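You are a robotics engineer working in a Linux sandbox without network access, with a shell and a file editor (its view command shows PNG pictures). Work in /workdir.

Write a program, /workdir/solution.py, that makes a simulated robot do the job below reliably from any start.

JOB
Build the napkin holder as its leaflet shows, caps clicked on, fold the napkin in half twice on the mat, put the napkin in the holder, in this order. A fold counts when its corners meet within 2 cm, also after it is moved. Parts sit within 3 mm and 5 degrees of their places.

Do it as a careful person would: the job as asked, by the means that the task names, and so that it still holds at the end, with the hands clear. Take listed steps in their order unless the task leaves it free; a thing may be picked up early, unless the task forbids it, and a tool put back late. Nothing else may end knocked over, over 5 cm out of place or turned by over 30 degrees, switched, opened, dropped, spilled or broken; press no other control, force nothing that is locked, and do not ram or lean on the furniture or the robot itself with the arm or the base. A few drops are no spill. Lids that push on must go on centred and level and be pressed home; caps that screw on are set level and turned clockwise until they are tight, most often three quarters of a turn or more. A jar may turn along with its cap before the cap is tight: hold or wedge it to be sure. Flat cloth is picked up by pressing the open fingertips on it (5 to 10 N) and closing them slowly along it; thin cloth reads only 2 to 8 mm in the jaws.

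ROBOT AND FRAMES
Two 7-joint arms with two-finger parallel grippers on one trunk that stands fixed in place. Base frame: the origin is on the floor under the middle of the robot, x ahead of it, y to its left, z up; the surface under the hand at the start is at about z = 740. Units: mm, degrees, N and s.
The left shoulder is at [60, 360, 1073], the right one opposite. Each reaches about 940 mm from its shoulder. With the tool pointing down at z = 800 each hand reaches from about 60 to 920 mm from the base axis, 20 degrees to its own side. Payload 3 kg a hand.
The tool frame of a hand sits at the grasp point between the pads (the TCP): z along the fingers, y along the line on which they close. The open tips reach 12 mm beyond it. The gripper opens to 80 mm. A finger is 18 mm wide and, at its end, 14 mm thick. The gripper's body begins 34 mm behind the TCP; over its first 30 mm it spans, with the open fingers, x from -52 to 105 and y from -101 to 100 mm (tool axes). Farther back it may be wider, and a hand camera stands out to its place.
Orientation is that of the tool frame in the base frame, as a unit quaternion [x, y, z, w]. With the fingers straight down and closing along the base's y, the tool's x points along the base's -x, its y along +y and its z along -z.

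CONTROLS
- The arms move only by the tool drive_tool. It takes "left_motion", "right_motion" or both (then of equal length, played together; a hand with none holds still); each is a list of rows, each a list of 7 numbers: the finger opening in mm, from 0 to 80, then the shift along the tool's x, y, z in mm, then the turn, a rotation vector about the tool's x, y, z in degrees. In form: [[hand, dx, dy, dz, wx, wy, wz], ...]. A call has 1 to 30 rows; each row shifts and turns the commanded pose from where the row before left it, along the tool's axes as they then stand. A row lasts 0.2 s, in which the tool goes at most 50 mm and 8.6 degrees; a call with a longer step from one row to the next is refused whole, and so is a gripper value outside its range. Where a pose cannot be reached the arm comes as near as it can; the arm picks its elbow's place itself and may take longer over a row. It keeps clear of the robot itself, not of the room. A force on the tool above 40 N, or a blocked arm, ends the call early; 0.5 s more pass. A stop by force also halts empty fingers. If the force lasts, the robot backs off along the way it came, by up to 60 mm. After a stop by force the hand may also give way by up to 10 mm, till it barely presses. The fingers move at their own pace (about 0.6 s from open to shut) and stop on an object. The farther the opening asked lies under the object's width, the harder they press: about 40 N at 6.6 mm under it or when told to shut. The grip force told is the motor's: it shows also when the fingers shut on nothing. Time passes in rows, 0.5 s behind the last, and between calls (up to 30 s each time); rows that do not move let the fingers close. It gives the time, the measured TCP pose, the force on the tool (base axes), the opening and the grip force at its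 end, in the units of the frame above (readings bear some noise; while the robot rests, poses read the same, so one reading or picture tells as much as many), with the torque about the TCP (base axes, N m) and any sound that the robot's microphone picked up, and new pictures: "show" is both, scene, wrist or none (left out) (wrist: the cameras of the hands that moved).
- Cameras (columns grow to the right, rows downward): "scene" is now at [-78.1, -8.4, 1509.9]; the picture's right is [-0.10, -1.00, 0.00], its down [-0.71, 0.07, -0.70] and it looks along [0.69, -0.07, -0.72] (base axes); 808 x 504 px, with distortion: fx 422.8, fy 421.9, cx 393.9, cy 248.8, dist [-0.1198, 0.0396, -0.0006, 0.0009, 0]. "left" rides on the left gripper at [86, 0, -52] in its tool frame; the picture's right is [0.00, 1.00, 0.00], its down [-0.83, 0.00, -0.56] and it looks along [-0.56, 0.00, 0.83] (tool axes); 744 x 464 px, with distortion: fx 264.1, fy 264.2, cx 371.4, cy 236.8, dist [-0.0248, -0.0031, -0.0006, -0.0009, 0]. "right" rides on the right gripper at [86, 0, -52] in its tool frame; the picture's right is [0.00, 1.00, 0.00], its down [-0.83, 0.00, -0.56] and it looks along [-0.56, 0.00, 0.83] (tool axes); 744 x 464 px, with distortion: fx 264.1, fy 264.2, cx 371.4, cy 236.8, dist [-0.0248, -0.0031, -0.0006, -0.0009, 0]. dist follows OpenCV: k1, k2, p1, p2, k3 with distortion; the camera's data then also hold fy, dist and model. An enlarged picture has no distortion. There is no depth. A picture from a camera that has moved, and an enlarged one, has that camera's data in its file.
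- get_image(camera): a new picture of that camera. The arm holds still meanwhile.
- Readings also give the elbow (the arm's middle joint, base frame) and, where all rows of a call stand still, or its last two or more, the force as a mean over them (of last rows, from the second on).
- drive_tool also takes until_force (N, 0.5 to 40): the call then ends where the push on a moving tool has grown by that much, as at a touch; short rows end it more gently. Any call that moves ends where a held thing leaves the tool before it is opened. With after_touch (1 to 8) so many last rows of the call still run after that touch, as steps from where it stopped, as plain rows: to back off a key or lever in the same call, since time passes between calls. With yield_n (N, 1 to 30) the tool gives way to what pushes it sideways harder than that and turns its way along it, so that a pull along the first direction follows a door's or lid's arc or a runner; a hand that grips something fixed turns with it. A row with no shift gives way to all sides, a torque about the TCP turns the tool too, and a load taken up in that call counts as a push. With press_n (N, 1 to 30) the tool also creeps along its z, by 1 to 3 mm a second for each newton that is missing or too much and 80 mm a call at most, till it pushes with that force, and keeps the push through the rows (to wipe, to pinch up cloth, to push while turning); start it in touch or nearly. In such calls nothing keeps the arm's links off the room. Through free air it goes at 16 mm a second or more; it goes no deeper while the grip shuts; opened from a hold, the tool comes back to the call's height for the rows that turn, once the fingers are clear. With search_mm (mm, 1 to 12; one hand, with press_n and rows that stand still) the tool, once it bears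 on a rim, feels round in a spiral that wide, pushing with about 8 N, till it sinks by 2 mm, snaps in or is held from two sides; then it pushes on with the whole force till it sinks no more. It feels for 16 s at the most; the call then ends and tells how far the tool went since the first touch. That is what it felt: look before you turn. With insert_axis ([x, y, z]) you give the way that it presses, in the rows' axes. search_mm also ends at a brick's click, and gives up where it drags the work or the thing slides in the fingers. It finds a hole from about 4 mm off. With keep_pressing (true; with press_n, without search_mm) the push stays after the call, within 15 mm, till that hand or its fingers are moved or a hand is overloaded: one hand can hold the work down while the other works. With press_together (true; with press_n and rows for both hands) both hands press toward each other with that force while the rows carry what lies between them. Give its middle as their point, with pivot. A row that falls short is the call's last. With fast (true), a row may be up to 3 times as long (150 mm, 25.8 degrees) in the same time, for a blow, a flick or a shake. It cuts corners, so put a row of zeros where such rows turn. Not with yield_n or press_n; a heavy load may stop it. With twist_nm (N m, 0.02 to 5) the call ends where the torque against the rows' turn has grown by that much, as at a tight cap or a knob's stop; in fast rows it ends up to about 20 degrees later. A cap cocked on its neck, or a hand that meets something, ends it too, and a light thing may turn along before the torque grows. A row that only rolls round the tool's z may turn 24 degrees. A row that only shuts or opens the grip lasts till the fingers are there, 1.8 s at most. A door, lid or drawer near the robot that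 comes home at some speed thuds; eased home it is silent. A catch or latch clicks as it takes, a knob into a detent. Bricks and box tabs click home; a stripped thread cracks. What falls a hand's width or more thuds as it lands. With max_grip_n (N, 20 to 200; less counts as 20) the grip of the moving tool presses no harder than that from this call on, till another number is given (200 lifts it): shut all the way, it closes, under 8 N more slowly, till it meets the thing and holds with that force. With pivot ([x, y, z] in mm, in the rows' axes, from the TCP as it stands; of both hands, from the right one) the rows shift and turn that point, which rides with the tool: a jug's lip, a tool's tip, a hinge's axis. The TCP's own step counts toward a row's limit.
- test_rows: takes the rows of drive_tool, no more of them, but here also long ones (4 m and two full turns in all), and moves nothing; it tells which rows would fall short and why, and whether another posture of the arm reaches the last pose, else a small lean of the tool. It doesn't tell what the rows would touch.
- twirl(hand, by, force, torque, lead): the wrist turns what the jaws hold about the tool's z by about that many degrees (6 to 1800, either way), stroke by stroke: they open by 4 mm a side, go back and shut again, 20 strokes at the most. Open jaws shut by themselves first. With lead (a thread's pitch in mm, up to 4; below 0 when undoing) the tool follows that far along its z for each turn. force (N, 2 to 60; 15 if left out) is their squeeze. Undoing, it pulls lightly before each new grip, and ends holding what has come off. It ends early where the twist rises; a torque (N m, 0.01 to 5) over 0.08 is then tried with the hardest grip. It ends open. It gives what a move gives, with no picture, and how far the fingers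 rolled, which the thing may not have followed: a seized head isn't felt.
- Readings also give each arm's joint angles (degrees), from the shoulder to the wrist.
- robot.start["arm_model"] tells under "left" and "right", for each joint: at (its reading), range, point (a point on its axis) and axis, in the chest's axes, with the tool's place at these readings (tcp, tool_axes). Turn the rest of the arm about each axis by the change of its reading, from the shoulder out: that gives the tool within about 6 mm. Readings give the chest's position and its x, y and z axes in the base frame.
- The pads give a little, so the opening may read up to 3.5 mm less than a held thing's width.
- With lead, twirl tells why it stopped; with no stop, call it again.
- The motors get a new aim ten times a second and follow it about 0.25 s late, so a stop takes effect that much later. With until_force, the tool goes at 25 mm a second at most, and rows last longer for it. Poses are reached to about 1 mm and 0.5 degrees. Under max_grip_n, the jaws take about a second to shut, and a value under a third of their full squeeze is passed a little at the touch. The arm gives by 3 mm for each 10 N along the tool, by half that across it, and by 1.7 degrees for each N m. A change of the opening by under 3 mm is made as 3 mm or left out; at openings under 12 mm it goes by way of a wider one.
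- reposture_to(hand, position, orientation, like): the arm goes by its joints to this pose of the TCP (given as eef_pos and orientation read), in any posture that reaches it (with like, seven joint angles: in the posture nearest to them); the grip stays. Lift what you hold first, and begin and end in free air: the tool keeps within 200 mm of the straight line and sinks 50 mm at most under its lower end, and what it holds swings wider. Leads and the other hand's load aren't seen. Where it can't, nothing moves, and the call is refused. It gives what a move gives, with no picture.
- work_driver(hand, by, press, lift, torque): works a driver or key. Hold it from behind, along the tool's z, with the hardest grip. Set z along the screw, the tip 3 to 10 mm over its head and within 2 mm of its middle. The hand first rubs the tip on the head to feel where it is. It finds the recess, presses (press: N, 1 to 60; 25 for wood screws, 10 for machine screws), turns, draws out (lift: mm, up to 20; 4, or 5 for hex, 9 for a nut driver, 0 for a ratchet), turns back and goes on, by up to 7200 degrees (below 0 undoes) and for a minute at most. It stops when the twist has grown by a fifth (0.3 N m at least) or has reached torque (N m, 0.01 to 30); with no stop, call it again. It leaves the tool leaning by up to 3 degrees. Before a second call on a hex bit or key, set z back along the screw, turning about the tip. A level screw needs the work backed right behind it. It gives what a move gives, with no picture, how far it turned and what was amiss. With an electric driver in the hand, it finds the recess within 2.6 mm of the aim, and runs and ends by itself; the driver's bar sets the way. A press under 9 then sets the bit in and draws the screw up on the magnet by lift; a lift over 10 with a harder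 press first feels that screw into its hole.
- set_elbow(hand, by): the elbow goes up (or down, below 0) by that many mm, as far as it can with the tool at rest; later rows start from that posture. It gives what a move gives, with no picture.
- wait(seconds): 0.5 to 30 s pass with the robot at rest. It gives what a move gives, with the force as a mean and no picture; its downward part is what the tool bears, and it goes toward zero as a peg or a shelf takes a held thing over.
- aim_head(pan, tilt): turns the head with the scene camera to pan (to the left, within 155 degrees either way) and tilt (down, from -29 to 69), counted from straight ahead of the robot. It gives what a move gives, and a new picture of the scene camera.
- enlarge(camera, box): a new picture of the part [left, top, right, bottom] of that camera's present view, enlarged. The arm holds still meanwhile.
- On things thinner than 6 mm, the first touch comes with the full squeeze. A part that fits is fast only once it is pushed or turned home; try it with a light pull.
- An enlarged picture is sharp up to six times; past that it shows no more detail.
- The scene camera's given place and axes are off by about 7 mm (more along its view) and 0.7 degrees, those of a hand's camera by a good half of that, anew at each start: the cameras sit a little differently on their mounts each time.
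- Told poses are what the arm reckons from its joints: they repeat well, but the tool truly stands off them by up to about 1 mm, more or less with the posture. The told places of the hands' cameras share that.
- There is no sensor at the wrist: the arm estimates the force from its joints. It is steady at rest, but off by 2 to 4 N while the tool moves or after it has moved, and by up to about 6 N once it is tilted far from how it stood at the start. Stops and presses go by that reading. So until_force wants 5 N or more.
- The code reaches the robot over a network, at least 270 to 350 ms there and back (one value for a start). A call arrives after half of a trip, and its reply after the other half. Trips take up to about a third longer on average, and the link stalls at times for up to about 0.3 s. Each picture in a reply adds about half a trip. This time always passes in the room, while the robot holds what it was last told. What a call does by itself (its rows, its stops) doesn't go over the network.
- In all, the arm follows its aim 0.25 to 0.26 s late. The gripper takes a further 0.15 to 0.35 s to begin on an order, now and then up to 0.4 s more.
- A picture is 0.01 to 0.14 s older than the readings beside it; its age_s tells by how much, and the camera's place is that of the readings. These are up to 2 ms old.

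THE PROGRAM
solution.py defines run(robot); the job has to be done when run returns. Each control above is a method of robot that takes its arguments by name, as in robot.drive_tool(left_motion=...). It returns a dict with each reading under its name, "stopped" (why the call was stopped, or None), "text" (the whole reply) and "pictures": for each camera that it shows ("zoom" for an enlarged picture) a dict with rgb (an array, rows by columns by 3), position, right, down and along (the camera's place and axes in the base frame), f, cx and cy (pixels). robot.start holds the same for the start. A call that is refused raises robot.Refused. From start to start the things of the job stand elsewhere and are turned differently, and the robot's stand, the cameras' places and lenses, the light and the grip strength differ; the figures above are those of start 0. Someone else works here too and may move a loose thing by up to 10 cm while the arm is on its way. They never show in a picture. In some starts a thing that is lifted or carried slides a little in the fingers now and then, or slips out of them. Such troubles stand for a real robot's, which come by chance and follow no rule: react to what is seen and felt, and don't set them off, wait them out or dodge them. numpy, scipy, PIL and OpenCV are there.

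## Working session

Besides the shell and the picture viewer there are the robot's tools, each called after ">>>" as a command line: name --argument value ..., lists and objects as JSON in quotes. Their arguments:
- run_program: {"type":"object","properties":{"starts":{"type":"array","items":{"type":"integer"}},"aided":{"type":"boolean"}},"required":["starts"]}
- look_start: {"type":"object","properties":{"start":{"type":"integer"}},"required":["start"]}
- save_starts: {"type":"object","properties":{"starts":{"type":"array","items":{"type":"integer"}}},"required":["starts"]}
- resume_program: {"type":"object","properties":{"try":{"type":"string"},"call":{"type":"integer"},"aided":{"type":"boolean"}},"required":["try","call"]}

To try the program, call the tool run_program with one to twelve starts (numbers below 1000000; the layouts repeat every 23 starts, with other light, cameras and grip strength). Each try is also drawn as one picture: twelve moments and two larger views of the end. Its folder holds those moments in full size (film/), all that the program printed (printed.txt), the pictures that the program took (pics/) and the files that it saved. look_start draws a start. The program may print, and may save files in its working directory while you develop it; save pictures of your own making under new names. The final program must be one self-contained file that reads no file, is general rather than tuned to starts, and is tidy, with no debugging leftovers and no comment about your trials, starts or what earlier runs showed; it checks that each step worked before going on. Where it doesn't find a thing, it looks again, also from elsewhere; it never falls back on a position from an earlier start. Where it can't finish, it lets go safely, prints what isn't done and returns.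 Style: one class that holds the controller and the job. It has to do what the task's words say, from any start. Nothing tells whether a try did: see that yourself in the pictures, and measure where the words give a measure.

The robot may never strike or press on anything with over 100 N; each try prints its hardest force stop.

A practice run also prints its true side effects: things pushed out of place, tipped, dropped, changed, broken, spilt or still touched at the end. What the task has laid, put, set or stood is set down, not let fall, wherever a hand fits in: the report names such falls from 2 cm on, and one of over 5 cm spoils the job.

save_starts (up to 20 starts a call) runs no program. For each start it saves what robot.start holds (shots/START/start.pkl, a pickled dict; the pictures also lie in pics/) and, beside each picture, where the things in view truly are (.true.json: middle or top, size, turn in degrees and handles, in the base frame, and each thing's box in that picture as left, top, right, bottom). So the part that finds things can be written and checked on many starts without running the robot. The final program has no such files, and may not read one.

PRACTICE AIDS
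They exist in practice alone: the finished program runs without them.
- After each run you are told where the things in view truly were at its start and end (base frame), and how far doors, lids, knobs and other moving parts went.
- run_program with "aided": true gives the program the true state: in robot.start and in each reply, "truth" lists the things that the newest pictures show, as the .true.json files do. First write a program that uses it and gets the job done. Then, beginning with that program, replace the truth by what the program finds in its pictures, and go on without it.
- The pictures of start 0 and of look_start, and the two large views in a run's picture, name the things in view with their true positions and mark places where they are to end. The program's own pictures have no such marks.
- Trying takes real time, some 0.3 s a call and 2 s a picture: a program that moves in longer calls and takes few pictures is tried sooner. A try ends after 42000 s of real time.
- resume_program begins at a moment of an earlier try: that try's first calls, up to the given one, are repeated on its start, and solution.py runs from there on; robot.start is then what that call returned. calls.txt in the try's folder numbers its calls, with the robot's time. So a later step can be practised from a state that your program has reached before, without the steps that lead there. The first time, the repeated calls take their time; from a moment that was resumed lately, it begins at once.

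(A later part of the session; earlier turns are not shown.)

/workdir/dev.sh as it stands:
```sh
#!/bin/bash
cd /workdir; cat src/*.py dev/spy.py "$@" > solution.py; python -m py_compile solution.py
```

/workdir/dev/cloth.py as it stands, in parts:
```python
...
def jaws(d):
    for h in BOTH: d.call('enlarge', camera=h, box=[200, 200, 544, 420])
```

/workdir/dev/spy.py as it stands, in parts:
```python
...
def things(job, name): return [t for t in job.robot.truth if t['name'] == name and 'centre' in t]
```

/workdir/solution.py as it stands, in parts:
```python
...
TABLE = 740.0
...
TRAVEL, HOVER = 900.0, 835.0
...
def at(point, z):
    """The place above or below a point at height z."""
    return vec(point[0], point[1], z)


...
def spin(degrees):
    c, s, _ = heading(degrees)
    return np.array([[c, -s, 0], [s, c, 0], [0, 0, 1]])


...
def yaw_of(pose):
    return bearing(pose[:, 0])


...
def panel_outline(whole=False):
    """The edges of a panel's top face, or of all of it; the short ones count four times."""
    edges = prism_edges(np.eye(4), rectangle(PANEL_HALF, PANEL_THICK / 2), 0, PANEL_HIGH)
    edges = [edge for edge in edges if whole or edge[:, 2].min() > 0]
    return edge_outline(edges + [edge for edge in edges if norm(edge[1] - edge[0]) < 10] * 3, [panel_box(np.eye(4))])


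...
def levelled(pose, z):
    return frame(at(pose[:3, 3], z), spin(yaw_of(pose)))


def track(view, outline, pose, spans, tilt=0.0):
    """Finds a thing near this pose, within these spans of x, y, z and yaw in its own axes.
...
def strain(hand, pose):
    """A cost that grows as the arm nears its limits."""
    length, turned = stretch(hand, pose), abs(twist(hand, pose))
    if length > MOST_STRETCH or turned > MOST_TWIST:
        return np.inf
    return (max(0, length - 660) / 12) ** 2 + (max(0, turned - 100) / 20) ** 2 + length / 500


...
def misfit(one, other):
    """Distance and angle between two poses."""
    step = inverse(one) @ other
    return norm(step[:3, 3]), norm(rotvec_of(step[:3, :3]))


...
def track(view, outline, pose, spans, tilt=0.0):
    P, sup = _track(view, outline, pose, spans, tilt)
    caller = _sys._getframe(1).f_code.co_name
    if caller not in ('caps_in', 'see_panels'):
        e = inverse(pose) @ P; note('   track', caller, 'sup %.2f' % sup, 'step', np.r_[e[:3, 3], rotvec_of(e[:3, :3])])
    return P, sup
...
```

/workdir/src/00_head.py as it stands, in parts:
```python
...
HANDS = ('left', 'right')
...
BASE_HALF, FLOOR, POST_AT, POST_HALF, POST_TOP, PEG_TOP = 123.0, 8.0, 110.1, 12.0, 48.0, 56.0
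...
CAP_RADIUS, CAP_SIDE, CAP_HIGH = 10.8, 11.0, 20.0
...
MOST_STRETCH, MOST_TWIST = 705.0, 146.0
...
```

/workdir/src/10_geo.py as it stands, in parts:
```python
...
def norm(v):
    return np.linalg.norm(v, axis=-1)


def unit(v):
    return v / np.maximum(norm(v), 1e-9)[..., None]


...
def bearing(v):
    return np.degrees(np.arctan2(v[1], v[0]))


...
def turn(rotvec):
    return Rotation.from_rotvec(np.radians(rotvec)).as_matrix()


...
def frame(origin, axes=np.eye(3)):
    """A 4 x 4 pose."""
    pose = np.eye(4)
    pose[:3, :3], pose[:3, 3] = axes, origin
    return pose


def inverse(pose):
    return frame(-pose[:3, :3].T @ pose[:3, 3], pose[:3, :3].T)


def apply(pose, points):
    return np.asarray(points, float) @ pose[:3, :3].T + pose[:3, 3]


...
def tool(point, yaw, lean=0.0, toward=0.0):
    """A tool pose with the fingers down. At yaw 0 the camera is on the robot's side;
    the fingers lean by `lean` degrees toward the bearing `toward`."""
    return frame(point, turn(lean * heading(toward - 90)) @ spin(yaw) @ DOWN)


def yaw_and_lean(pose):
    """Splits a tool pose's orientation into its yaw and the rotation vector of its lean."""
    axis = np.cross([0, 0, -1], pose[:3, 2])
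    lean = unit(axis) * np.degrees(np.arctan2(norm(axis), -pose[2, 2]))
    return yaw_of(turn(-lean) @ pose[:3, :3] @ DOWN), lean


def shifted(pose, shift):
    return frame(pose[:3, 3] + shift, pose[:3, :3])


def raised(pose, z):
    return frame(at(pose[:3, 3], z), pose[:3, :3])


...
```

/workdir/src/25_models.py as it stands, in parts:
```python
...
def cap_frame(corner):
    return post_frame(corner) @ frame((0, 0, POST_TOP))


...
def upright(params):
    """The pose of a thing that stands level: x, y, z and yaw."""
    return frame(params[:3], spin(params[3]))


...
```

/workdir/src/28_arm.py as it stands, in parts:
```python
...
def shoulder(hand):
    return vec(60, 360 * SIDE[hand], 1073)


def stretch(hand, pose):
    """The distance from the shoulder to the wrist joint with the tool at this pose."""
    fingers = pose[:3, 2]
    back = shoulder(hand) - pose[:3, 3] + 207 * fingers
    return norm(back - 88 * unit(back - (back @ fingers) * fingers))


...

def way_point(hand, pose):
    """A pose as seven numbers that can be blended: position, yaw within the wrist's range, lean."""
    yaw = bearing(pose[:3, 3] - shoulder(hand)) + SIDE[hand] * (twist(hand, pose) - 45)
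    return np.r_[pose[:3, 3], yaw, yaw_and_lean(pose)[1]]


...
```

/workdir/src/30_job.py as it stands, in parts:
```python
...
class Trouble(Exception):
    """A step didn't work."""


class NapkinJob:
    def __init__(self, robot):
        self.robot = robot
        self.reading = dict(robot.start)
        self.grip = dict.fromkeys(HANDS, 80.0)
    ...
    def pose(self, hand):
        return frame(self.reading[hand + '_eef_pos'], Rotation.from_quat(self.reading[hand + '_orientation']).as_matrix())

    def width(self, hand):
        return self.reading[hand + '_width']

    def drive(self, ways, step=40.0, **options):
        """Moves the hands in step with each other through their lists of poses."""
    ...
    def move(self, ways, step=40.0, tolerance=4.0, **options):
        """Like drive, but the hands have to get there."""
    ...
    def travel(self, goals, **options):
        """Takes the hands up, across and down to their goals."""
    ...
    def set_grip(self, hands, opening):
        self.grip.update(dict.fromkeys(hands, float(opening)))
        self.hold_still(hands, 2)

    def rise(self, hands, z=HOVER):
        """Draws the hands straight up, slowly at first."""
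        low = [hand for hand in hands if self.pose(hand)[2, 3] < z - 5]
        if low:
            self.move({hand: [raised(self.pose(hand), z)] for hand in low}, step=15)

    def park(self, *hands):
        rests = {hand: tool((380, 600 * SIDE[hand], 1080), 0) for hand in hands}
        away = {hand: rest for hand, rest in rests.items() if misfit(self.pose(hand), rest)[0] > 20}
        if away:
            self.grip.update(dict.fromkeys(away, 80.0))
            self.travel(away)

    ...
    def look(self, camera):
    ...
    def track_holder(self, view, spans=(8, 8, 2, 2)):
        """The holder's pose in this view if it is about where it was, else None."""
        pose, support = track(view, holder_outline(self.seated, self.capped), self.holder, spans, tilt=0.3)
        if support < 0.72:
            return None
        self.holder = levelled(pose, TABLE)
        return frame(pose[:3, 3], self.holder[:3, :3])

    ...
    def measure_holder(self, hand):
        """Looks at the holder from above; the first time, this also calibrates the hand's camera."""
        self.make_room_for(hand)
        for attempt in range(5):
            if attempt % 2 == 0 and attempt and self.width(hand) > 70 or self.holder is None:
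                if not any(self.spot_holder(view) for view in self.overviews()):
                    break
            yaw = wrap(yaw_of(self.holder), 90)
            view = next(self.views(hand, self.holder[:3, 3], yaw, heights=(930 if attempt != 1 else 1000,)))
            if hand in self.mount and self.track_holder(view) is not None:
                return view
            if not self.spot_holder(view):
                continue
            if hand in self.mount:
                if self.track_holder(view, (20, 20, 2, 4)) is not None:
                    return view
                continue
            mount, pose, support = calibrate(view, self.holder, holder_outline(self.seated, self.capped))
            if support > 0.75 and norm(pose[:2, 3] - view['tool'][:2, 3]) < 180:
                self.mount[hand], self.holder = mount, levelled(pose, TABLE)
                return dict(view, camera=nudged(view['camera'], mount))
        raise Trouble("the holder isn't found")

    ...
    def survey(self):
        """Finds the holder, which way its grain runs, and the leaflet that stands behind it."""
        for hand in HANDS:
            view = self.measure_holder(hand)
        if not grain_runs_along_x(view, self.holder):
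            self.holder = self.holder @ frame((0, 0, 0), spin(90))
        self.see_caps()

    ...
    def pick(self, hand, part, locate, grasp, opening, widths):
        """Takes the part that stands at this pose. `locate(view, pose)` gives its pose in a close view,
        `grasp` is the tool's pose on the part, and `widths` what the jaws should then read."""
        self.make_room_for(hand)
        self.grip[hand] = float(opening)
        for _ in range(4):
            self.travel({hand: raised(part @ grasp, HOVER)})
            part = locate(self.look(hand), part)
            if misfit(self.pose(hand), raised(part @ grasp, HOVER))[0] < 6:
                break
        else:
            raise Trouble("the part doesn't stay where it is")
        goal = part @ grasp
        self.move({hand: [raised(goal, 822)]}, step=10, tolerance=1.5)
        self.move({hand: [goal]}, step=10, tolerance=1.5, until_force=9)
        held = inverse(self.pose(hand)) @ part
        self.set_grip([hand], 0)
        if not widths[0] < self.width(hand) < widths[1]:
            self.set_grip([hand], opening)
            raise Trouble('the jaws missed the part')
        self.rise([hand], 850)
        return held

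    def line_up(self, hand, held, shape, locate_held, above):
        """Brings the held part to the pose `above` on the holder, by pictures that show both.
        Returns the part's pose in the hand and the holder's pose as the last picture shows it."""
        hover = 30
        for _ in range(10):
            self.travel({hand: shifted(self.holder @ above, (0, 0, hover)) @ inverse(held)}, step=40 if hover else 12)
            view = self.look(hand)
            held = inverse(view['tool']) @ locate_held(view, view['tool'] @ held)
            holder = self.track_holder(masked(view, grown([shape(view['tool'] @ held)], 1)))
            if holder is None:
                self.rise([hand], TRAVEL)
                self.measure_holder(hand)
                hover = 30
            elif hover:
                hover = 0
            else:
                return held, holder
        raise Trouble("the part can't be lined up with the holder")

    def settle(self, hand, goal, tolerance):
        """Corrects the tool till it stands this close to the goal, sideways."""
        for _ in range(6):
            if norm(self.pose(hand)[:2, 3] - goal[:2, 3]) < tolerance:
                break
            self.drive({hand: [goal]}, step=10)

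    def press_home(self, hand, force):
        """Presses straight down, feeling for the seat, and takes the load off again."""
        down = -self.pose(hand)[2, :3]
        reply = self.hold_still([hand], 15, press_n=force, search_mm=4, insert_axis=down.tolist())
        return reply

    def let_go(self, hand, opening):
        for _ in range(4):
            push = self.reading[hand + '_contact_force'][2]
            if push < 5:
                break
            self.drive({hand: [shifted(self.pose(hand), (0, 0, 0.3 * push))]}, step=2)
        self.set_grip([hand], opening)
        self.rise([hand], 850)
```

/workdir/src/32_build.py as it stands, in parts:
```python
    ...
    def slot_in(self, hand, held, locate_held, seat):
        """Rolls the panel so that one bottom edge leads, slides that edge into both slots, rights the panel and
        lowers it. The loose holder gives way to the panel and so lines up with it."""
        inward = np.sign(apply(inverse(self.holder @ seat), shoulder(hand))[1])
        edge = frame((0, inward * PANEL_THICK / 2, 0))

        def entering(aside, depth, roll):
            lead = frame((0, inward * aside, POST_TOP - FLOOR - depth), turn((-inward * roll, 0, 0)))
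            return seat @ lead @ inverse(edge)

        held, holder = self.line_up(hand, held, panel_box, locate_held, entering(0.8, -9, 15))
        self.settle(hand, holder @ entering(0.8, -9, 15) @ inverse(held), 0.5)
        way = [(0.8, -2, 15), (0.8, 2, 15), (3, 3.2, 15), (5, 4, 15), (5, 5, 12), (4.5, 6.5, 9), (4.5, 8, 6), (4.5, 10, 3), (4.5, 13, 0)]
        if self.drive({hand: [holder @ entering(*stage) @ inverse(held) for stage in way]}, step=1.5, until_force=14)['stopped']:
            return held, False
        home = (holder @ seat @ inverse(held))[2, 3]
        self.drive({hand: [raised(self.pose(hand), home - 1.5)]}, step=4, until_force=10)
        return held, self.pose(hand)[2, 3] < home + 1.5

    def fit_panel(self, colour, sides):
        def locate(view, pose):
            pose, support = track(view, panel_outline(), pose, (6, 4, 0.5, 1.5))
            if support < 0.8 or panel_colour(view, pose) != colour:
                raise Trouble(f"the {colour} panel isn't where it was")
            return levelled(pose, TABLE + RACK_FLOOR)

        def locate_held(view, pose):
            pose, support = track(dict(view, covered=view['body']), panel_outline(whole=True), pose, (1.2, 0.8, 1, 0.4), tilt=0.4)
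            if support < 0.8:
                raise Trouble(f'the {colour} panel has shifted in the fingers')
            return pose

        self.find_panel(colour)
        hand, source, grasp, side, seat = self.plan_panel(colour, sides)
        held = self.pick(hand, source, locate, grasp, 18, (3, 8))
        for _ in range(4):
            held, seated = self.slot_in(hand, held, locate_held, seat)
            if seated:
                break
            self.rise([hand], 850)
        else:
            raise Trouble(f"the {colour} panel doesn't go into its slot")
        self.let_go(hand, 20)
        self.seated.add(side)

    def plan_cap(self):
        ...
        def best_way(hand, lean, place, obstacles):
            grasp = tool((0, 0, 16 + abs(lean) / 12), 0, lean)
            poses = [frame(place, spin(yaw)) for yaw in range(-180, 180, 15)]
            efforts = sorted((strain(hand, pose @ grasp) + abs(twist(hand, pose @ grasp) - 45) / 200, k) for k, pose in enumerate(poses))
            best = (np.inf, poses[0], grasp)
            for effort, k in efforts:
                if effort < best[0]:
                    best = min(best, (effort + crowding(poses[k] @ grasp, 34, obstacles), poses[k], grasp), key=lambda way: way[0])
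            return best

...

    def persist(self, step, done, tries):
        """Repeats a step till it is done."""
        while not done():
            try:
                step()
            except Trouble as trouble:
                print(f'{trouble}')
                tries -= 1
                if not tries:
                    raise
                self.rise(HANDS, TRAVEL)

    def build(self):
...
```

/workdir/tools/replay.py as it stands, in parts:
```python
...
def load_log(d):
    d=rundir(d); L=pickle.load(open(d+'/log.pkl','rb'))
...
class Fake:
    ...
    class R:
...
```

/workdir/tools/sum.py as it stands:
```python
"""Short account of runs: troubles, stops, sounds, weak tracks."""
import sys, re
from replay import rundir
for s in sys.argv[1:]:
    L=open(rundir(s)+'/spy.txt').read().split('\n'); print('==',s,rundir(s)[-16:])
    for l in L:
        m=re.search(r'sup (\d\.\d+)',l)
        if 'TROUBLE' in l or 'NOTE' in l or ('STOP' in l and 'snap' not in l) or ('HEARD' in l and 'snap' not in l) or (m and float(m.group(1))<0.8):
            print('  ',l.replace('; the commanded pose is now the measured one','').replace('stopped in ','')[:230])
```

View /workdir/v/a.png

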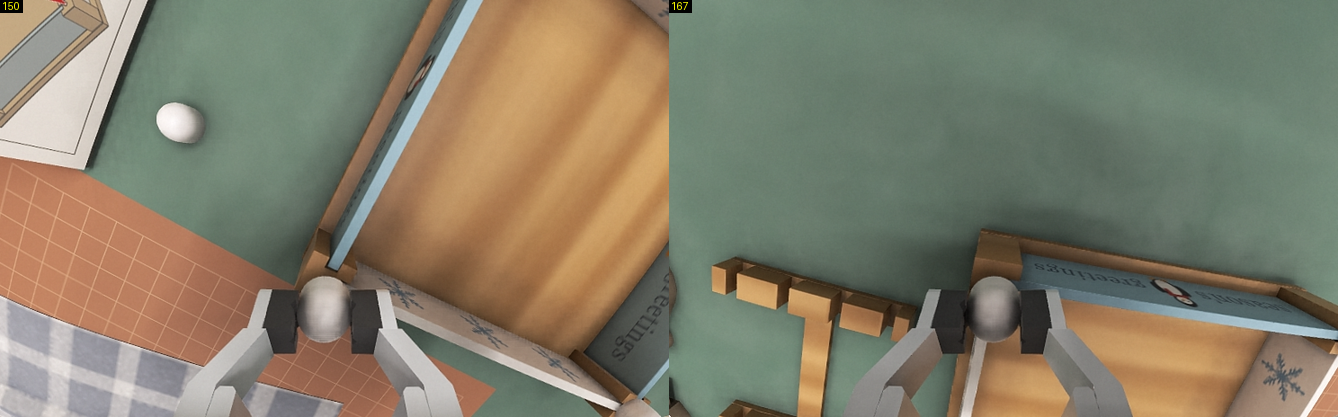

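```bash
cd /workdir && python - <<'EOF'
p='/workdir/src/32_build.py'; s=open(p).read()
old=s[s.index("        def entering(aside"):s.index("        home = (holder @ seat @ inverse(held))[2, 3]")]
new='''        def entering(along, aside, depth, roll):
            lead = frame((along, inward * aside, POST_TOP - FLOOR - depth), turn((-inward * roll, 0, 0)))
            return seat @ lead @ inverse(edge)

        above = entering(0, 0.8, -9, 15)
        held, holder = self.line_up(hand, held, panel_box, locate_held, above)
        self.settle(hand, holder @ above @ inverse(held), 0.7)
        stages = [(0, 0.8, -2, 15), (0, 0.8, 2.2, 15), (3, 0.8, 2.6, 15), (3, 0.8, 2.6, 15), (-3, 0.8, 3, 15), (-3, 0.8, 3, 15),
                  (-1.5, 3, 3.6, 15), (-1.5, 5, 4.2, 15), (-1.5, 5, 5, 12), (-1.5, 4.5, 8, 6), (-1.5, 4.5, 13, 0)]
        if self.drive({hand: [holder @ entering(*stage) @ inverse(held) for stage in stages]}, step=1.5, until_force=16)['stopped']:
            return held, False
'''
s=s.replace(old,new)
s=s.replace("grasp = tool((0, 0, 16 + abs(lean) / 12), 0, lean)","grasp = tool((0, 0, 14.3 + abs(lean) / 9), 0, lean)")
old=s[s.index("        for _ in range(4):\n            above = shifted(seat"):s.index("    def persist(")]
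new='''        clicked = self.set_on_peg(hand, held, locate_held, seat)
        self.let_go(hand, 34)
        self.capped.add(corner)
        if not clicked:
            self.click_on(hand, corner)

    def set_on_peg(self, hand, held, locate_held, seat):
        """Lowers the held cap over the peg with a light push. Returns whether it clicked already."""
        for offset in (0, 1.5, -1.5, 0, 3, -3):
            above = seat @ frame((offset, 0, 13))
            held, holder = self.line_up(hand, held, cap_box, locate_held, above)
            self.settle(hand, holder @ above @ inverse(held), 0.7)
            home = (holder @ seat @ inverse(held))[2, 3]
            reply = self.drive({hand: [raised(self.pose(hand), home - 1.5)]}, step=1.5, until_force=7)
            if self.pose(hand)[2, 3] < home + 3.5:
                return 'snap' in str(reply.get('heard'))
            self.rise([hand], 850)
        raise Trouble("the cap doesn't go over its peg")

    def click_on(self, hand, corner):
        """Presses on the cap's top with the shut fingertips till it clicks."""
        for force in (28, 33):
            top = apply(self.holder @ cap_frame(corner), (0, 0, CAP_HIGH))
            touching = leaning(hand, top, yaw_and_lean(self.pose(hand))[0]) @ frame((0, 0, -12))
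            self.grip[hand] = 0.0
            self.travel({hand: shifted(touching, (0, 0, 30))})
            if self.track_holder(self.look(hand)) is None or norm(apply(self.holder @ cap_frame(corner), (0, 0, CAP_HIGH)) - top) > 4:
                self.measure_holder(hand)
                continue
            push = unit(touching[:3, 2] + (0, 0, -1))
            self.move({hand: [shifted(touching, (0, 0, 8))]}, step=8)
            reply = self.drive({hand: [touching, shifted(touching, push * (0.3 * force + 3))]}, step=1.2, until_force=force)
            self.rise([hand], 850)
            if 'snap' in str(reply.get('heard')):
                return
        raise Trouble("the cap doesn't click on")

'''
s=s.replace(old,new); open(p,'w').write(s)
p='/workdir/src/30_job.py'; s=open(p).read()
old=s[s.index("    def press_home("):s.index("    def let_go(")]
s=s.replace(old,''); open(p,'w').write(s)
p='/workdir/src/28_arm.py'; s=open(p).read()
s=s.replace("def way_point(",'''def leaning(hand, point, yaw):
    """The tool at this point and yaw, leaning no more than the arm needs to reach it."""
    toward = bearing(point - shoulder(hand))
    return next((pose for pose in (tool(point, yaw, lean, toward) for lean in range(30))
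                 if stretch(hand, pose) < MOST_STRETCH - 8), tool(point, yaw, 30, toward))


def way_point(''')
open(p,'w').write(s)
EOF
cat > dev/m1.py <<'EOF'
def main(job):
    job.survey(); slot_in = job.slot_in
    def many(hand, held, locate_held, seat):
        for e in [(2.5,0,0),(-2.5,0,0),(2,1.2,0.4),(-2,-1.2,0.4),(0,0,0)]:
            held, ok = slot_in(hand, held, locate_held, seat @ upright([e[0], e[1], 0, e[2]]))
            print(len(_LOG), e, ok, 'z', job.pose(hand)[2, 3])
            if any(e): job.rise([hand], 850)
        job.slot_in = slot_in
        return held, ok
    job.slot_in = many
    peg = job.set_on_peg
    def pegs(hand, held, locate_held, seat):
        o = []
        for e in [(1.5,0),(-1.5,0),(2.5,0),(-2.5,0),(0,2)]:
            above = seat @ frame((*e, 13))
            held, holder = job.line_up(hand, held, cap_box, locate_held, above)
            job.settle(hand, holder @ above @ inverse(held), 0.7)
            home = (holder @ seat @ inverse(held))[2, 3]
            r = job.drive({hand: [raised(job.pose(hand), home - 1.5)]}, step=1.5, until_force=7)
            c = min(things(job, 'snow cap'), key=lambda t: norm(t['centre'] - job.pose(hand)[:3, 3]))
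            o.append('%s %.1f/%d%s' % (e, job.pose(hand)[2, 3] - home, c['tilt'], r.get('heard') or ''))
            job.rise([hand], 850)
        print('lean %.0f' % norm(yaw_and_lean(job.pose(hand))[1]), *o)
        return peg(hand, held, locate_held, seat)
    job.set_on_peg = pegs
    job.build(); job.park(*HANDS)
EOF
./dev.sh dev/m1.py
```

```text
(no output)
```

>>> run_program --starts '[60]' --aided true

```text
start 60: the program ran to its end; ended at 218 s after 102 calls; force stops 0; side effects: holder front is still touched; picture: runs/024_start60/film.png
truly, at the start (base frame, mm): holder middle [559.0, -83.0, 768.0], turned -89.0 degrees; snowflake panel middle [642.0, -272.0, 764.0], turned -12.0 degrees; lettered panel middle [635.0, -308.0, 764.0], turned -12.0 degrees; snowflake panel middle [627.0, -343.0, 764.0], turned -12.0 degrees; lettered panel middle [620.0, -378.0, 764.0], turned -12.0 degrees; snow cap middle [728.0, -24.0, 750.0], turned -96.0 degrees; snow cap middle [792.0, -44.0, 750.0], turned 73.0 degrees; snow cap middle [817.0, -157.0, 750.0], turned -86.0 degrees; snow cap middle [784.0, -285.0, 750.0], turned -114.0 degrees; napkin middle [763.0, 320.0, 741.0], its own corners [[564.0, 448.0, 741.0], [633.0, 122.0, 741.0], [961.0, 199.0, 741.0], [894.0, 510.0, 741.0]], 98% lying open; mat top [710.0, 260.0, 740.0], turned 90.0 degrees; holder top [559.0, -83.0, 748.0], turned 91.0 degrees; panel rest middle [631.0, -325.0, 748.0], turned -102.0 degrees; long snowflake arm middle [585.0, -472.0, 746.0], turned -3.0 degrees
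truly, at the end (base frame, mm): holder middle [548.0, -83.0, 768.0], turned -88.0 degrees; snowflake panel middle [642.0, -272.0, 764.0], turned -12.0 degrees; lettered panel middle [440.0, -74.0, 844.0], turned 92.0 degrees; snowflake panel middle [627.0, -343.0, 764.0], turned -12.0 degrees; lettered panel middle [588.0, -231.0, 754.0], turned -5.0 degrees; snow cap middle [728.0, -24.0, 750.0], turned -96.0 degrees; snow cap middle [792.0, -44.0, 750.0], turned 73.0 degrees; snow cap middle [817.0, -157.0, 750.0], turned -86.0 degrees; napkin middle [763.0, 320.0, 741.0], its own corners [[564.0, 448.0, 741.0], [633.0, 122.0, 741.0], [961.0, 199.0, 741.0], [894.0, 510.0, 741.0]], 98% lying open; mat top [710.0, 260.0, 740.0], turned 90.0 degrees; holder top [548.0, -83.0, 748.0], turned 92.0 degrees; panel rest middle [631.0, -325.0, 748.0], turned -102.0 degrees; star ornament pack middle [550.0, 760.0, 778.0], turned -90.0 degrees; long snowflake arm middle [585.0, -472.0, 746.0], turned -3.0 degrees; snowflake ornament pack middle [650.0, 760.0, 778.0], turned -84.0 degrees
29 (2.5, 0, 0) True z 779.3
37 (-2.5, 0, 0) True z 779.1
46 (2, 1.2, 0.4) False z 802.2
the blue panel has shifted in the fingers
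69 (2.5, 0, 0) True z 779.1
75 (-2.5, 0, 0) False z 814.7
the blue panel has shifted in the fingers
the blue panel has shifted in the fingers
 held, seated = self.slot_in(hand, held, locate_held, seat)
                   ~~~~~~~~~~~~^^^^^^^^^^^^^^^^^^^^^^^^^^^^^^^
  File "solution.py", line 1184, in many
    held, ok = slot_in(hand, held, locate_held, seat @ upright([e[0], e[1], 0, e[2]]))
               ~~~~~~~^^^^^^^^^^^^^^^^^^^^^^^^^^^^^^^^^^^^^^^^^^^^^^^^^^^^^^^^^^^^^^^^
  File "solution.py", line 984, in slot_in
    held, holder = self.line_up(hand, held, panel_box, locate_held, above)
                   ~~~~~~~~~~~~^^^^^^^^^^^^^^^^^^^^^^^^^^^^^^^^^^^^^^^^^^^
  File "solution.py", line 921, in line_up
    held = inverse(view['tool']) @ locate_held(view, view['tool'] @ held)
                                   ~~~~~~~~~~~^^^^^^^^^^^^^^^^^^^^^^^^^^^
  File "solution.py", line 1004, in locate_held
    raise Trouble(f'the {colour} panel has shifted in the fingers')
<run_path>.Trouble: the blue panel has shifted in the fingers

calls 102 time 217
```

```bash
cd /workdir/tools; python hist.py 60 41 46 | cut -c1-170;  python hist.py 60 69 76 | cut -c1-170; grep -E '^#(46|75|45) .*STOP' ../runs/024_start60/spy.txt | cut -c1-200
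```

```text
41 travel r [440.2, -104.1, 827.9] lean 14 w 5.9 F [0, -2, -2] letter [442, -85, 817] in hand [-19.0, 0.5, 11.2] tilt 14 [556, -85]  
43 settle r [439.3, -105.1, 828.3] lean 15 w 5.9 F [-1, -1, 0] letter [441, -86, 817] in hand [-19.1, 0.7, 11.3] tilt 15 [556, -85]  
44 slot_in r [441.0, -105.8, 810.8] lean 4 w 5.9 F [-1, -1, 2] letter [441, -86, 801] in hand [-19.7, 0.2, 10.0] tilt 6 [554, -83]  
45 slot_in r [444.2, -105.5, 806.4] lean 0 w 5.9 F [0, 1, 0] letter [443, -85, 797] in hand [-20.5, 0.8, 9.3] tilt 6 [554, -83]  
46 slot_in r [443.9, -105.7, 802.2] lean 0 w 5.9 F [0, 1, -2] letter [443, -85, 794] in hand [-20.7, 0.4, 8.1] tilt 7 [553, -82]  STOP
69 slot_in r [442.4, -102.6, 779.1] lean 0 w 5.9 F [0, 1, 4] letter [442, -83, 768] in hand [-19.6, -0.1, 11.1] tilt 0 [551, -81]  
70 rise r [442.3, -103.0, 848.7] lean 0 w 5.9 F [2, -1, -2] letter [442, -84, 837] in hand [-19.0, -0.1, 11.7] tilt 0 [551, -81]  
71 travel r [438.0, -106.6, 858.1] lean 14 w 5.9 F [1, -1, -2] letter [440, -87, 847] in hand [-19.6, 0.5, 11.3] tilt 14 [551, -81]  
73 travel r [435.6, -105.1, 828.4] lean 15 w 5.9 F [0, 0, -2] letter [438, -86, 817] in hand [-19.1, 0.1, 11.7] tilt 15 [551, -81]  
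75 slot_in r [436.1, -106.0, 814.7] lean 6 w 5.9 F [-2, 0, 0] letter [436, -87, 803] in hand [-19.0, 0.9, 11.6] tilt 7 [548, -83]  STOP
76 rise r [435.3, -106.5, 849.6] lean 6 w 5.9 F [1, 0, -3] letter [436, -88, 837] in hand [-18.4, 0.1, 12.7] tilt 6 [548, -83]  
#46 many>slot_in until_force=10 r [443.9, -105.7, 802.2] w5.9 F[0, 1, -2] STOP stopped in row 3 (right hand): the force on the tool changed by as much as was asked; the commanded pose now lies on the 
#75 many>slot_in until_force=16 r [436.1, -106.0, 814.7] w5.9 F[-2, 0, 0] STOP stopped in row 30 (right hand): the force on the tool changed by as much as was asked; the commanded pose now lies on the
```

```bash
cd /workdir && python - <<'EOF'
p='/workdir/src/30_job.py'; s=open(p).read()
s=s.replace('''    """A step didn't work."""

''','''    """A step didn't work."""


class Misfit(Trouble):
    """A part is still held, but doesn't sit in the fingers as it should or doesn't go in."""

''')
s=s.replace("            self.grip.update(dict.fromkeys(away, 80.0))\n","")
s=s.replace("if attempt % 2 == 0 and attempt and self.width(hand) > 70 or self.holder is None:","if self.holder is None or attempt in (2, 4):")
s=s.replace("""        raise Trouble("the part can't be lined up""","""        raise Misfit("the part can't be lined up""")
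s=s.replace("""        self.set_grip([hand], 0)
        if not widths[0] < self.width(hand) < widths[1]:
            self.set_grip([hand], opening)
            raise Trouble('the jaws missed the part')
        self.rise([hand], 850)
        return held
""","""        self.take(hand, widths)
        return held

    def take(self, hand, widths):
        \"\"\"Shuts the jaws on a part that should read between these widths, and lifts it.\"\"\"
        opening = self.grip[hand]
        self.set_grip([hand], 0)
        if not widths[0] < self.width(hand) < widths[1]:
            self.set_grip([hand], opening)
            raise Trouble('the jaws missed the part')
        self.rise([hand], 850)

    def set_down(self, hand, held, yaw, force):
        \"\"\"Lowers the held part, turned to this yaw, till it bears on the middle of the holder's floor.\"\"\"
        self.rise([hand], TRAVEL)
        for attempt in range(3):
            goal = frame(at(self.holder[:3, 3], TABLE + FLOOR), spin(yaw)) @ inverse(held)
            self.travel({hand: shifted(goal, (0, 0, 100))})
            before = self.holder
            if self.track_holder(self.look(hand)) is None:
                self.measure_holder(hand)
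            if misfit(before, self.holder)[0] < 10:
                break
        self.move({hand: [shifted(goal, (0, 0, 45))]}, step=15)
        self.drive({hand: [shifted(goal, (0, 0, -8))]}, step=3, until_force=force)
        return goal @ held
""")
s=s.replace("""    def let_go(self, hand, opening):
        for _ in range(4):""","""    def loosen(self, hand, opening):
        \"\"\"Takes the load off the tool, then opens the jaws.\"\"\"
        for _ in range(4):""")
s=s.replace("""        self.set_grip([hand], opening)
        self.rise([hand], 850)
""","""        self.set_grip([hand], opening)

    def let_go(self, hand, opening):
        self.loosen(hand, opening)
        self.rise([hand], 850)
""")
open(p,'w').write(s)
p='/workdir/src/32_build.py'; s=open(p).read()
s=s.replace("""(-1.5, 5, 5, 12), (-1.5, 4.5, 8, 6), (-1.5, 4.5, 13, 0)]
        if self.drive({hand: [holder @ entering(*stage) @ inverse(held) for stage in stages]}, step=1.5, until_force=16)['stopped']:
            return held, False
""","""(-1.5, 5, 4.5, 10), (-1.5, 4.5, 7, 4), (-1.5, 4.5, 12, 0)]
        self.move({hand: [holder @ entering(*stage) @ inverse(held) for stage in stages]}, step=1.5, tolerance=10)
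""")
s=s.replace("""        return held, self.pose(hand)[2, 3] < home + 1.5
""","""        if self.pose(hand)[2, 3] > home + 2:
            raise Misfit("the panel doesn't go into its slots")

    def regrip_panel(self, hand, grasp, seat):
        \"\"\"Stands the held panel on the holder's floor, which levels it, and takes it anew.\"\"\"
        yaw = yaw_of(self.holder @ seat)
        yaw = min((yaw - 25, yaw + 25), key=lambda y: strain(hand, frame(at(self.holder[:3, 3], TABLE), spin(y)) @ grasp))
        panel = self.set_down(hand, inverse(grasp), yaw, 11)
        self.loosen(hand, 14)
        self.move({hand: [panel @ grasp]}, step=3)
        view = self.look(hand)
        panel, support = track(dict(view, covered=view['body']), panel_outline(whole=True), panel, (10, 2, 0.5, 1))
        if support > 0.8:
            self.move({hand: [levelled(panel, TABLE + FLOOR) @ grasp]}, step=3, tolerance=1.5)
        held = inverse(self.pose(hand)) @ levelled(panel, TABLE + FLOOR)
        self.take(hand, (3, 8))
        return held
""")
s=s.replace("raise Trouble(f'the {colour} panel has shifted","raise Misfit(f'the {colour} panel has shifted")
old=s[s.index("        for _ in range(4):\n            held, seated"):s.index("        self.let_go(hand, 20)")]
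new='''        for _ in range(5):
            try:
                self.slot_in(hand, held, locate_held, seat)
                break
            except Misfit:
                held = self.regrip_panel(hand, grasp, seat)
        else:
            self.set_down(hand, held, yaw_of(self.holder @ seat) + 25, 8)
            self.let_go(hand, 20)
            raise Trouble(f"the {colour} panel doesn't go into its slots")
'''
s=s.replace(old,new)
s=s.replace("""        clicked = self.set_on_peg(hand, held, locate_held, seat)
""","""        try:
            clicked = self.set_on_peg(hand, held, locate_held, seat)
        except Misfit:
            self.set_down(hand, held, yaw_of(self.holder @ seat), 6)
            self.let_go(hand, 34)
            raise
""")
s=s.replace("""raise Trouble("the cap doesn't go over""","""raise Misfit("the cap doesn't go over""")
open(p,'w').write(s)
EOF
cat > tools/events.py <<'EOF'
"""Jumps of things that no hand held, and slides in the fingers, from the truth in the logs."""
from replay import *
from scipy.spatial.transform import Rotation
for s in sys.argv[1:]:
    L=load_log(s); last={}; known={}; inhand={}
    for n,(name,k,r,st) in enumerate(L,1):
        last.update(r); where=[x for x in st if x not in('drive','move','hold_still','look')][-2:]
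        T=r.get('truth') or []
        for t in T:
            if t['name'] in ('holder','panel rest','napkin','napkin holder leaflet') and 'centre' in t:
                c=np.array(t['centre']); o=known.get(t['name'])
                if o is not None and np.linalg.norm(c-o[0])>12 and (t['name']!='napkin' or 'build' in ''.join(st) or 'fit_' in ''.join(st)): print(s,n,*where,'JUMP',t['name'],(c-o[0])[:2],o[1],t.get('yaw'))
                known[t['name']]=(c,t.get('yaw'))
        for h in ('left','right'):
            if h+'_motion' not in k: continue
            p=np.array(last[h+'_eef_pos']); R=Rotation.from_quat(last[h+'_orientation']).as_matrix()
            P=[t for t in T if 'centre' in t and ('cap' in t['name'] or t['name'].endswith(' panel'))]
            t=min(P,key=lambda t:np.linalg.norm(t['centre']-p),default=None)
            if 'left the tool' in str(r.get('stopped')):
                print(s,n,*where,'DROP at',p,'%.1fs after grip'%(r['time']-inhand.get(h,(0,0,0))[2]),t and (t['name'],t['centre'],t['yaw'],t['tilt'],t['foot_top_z']),r.get('heard'))
            if k[h+'_motion'][-1][0]>0 or last[h+'_width']<3: inhand.pop(h,None); continue
            if t is None or np.linalg.norm(t['centre']-p)>60: continue
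            d=R.T@(t['centre']-p); rel=t['tilt']
            if h in inhand and np.linalg.norm(d-inhand[h][0])>2.2: print(s,n,*where,'SLIDE',t['name'],(d-inhand[h][0]).round(1),'tilt',inhand[h][1],rel,'lean %.0f'%np.degrees(np.arccos(-R[2,2].clip(-1,1))),'z',p[2])
            inhand[h]=(d,rel,inhand.get(h,(0,0,r['time']))[2])
EOF
sed -i "s/if 'TROUBLE' in l or 'NOTE' in l or ('STOP' in l and 'snap' not in l)/if 'TROUBLE' in l or 'NOTE' in l or ('STOP' in l and 'as much as was asked' not in l)/" tools/sum.py
./dev.sh; python -m pyflakes solution.py 2>/dev/null | head
```

```text
(no output)
```

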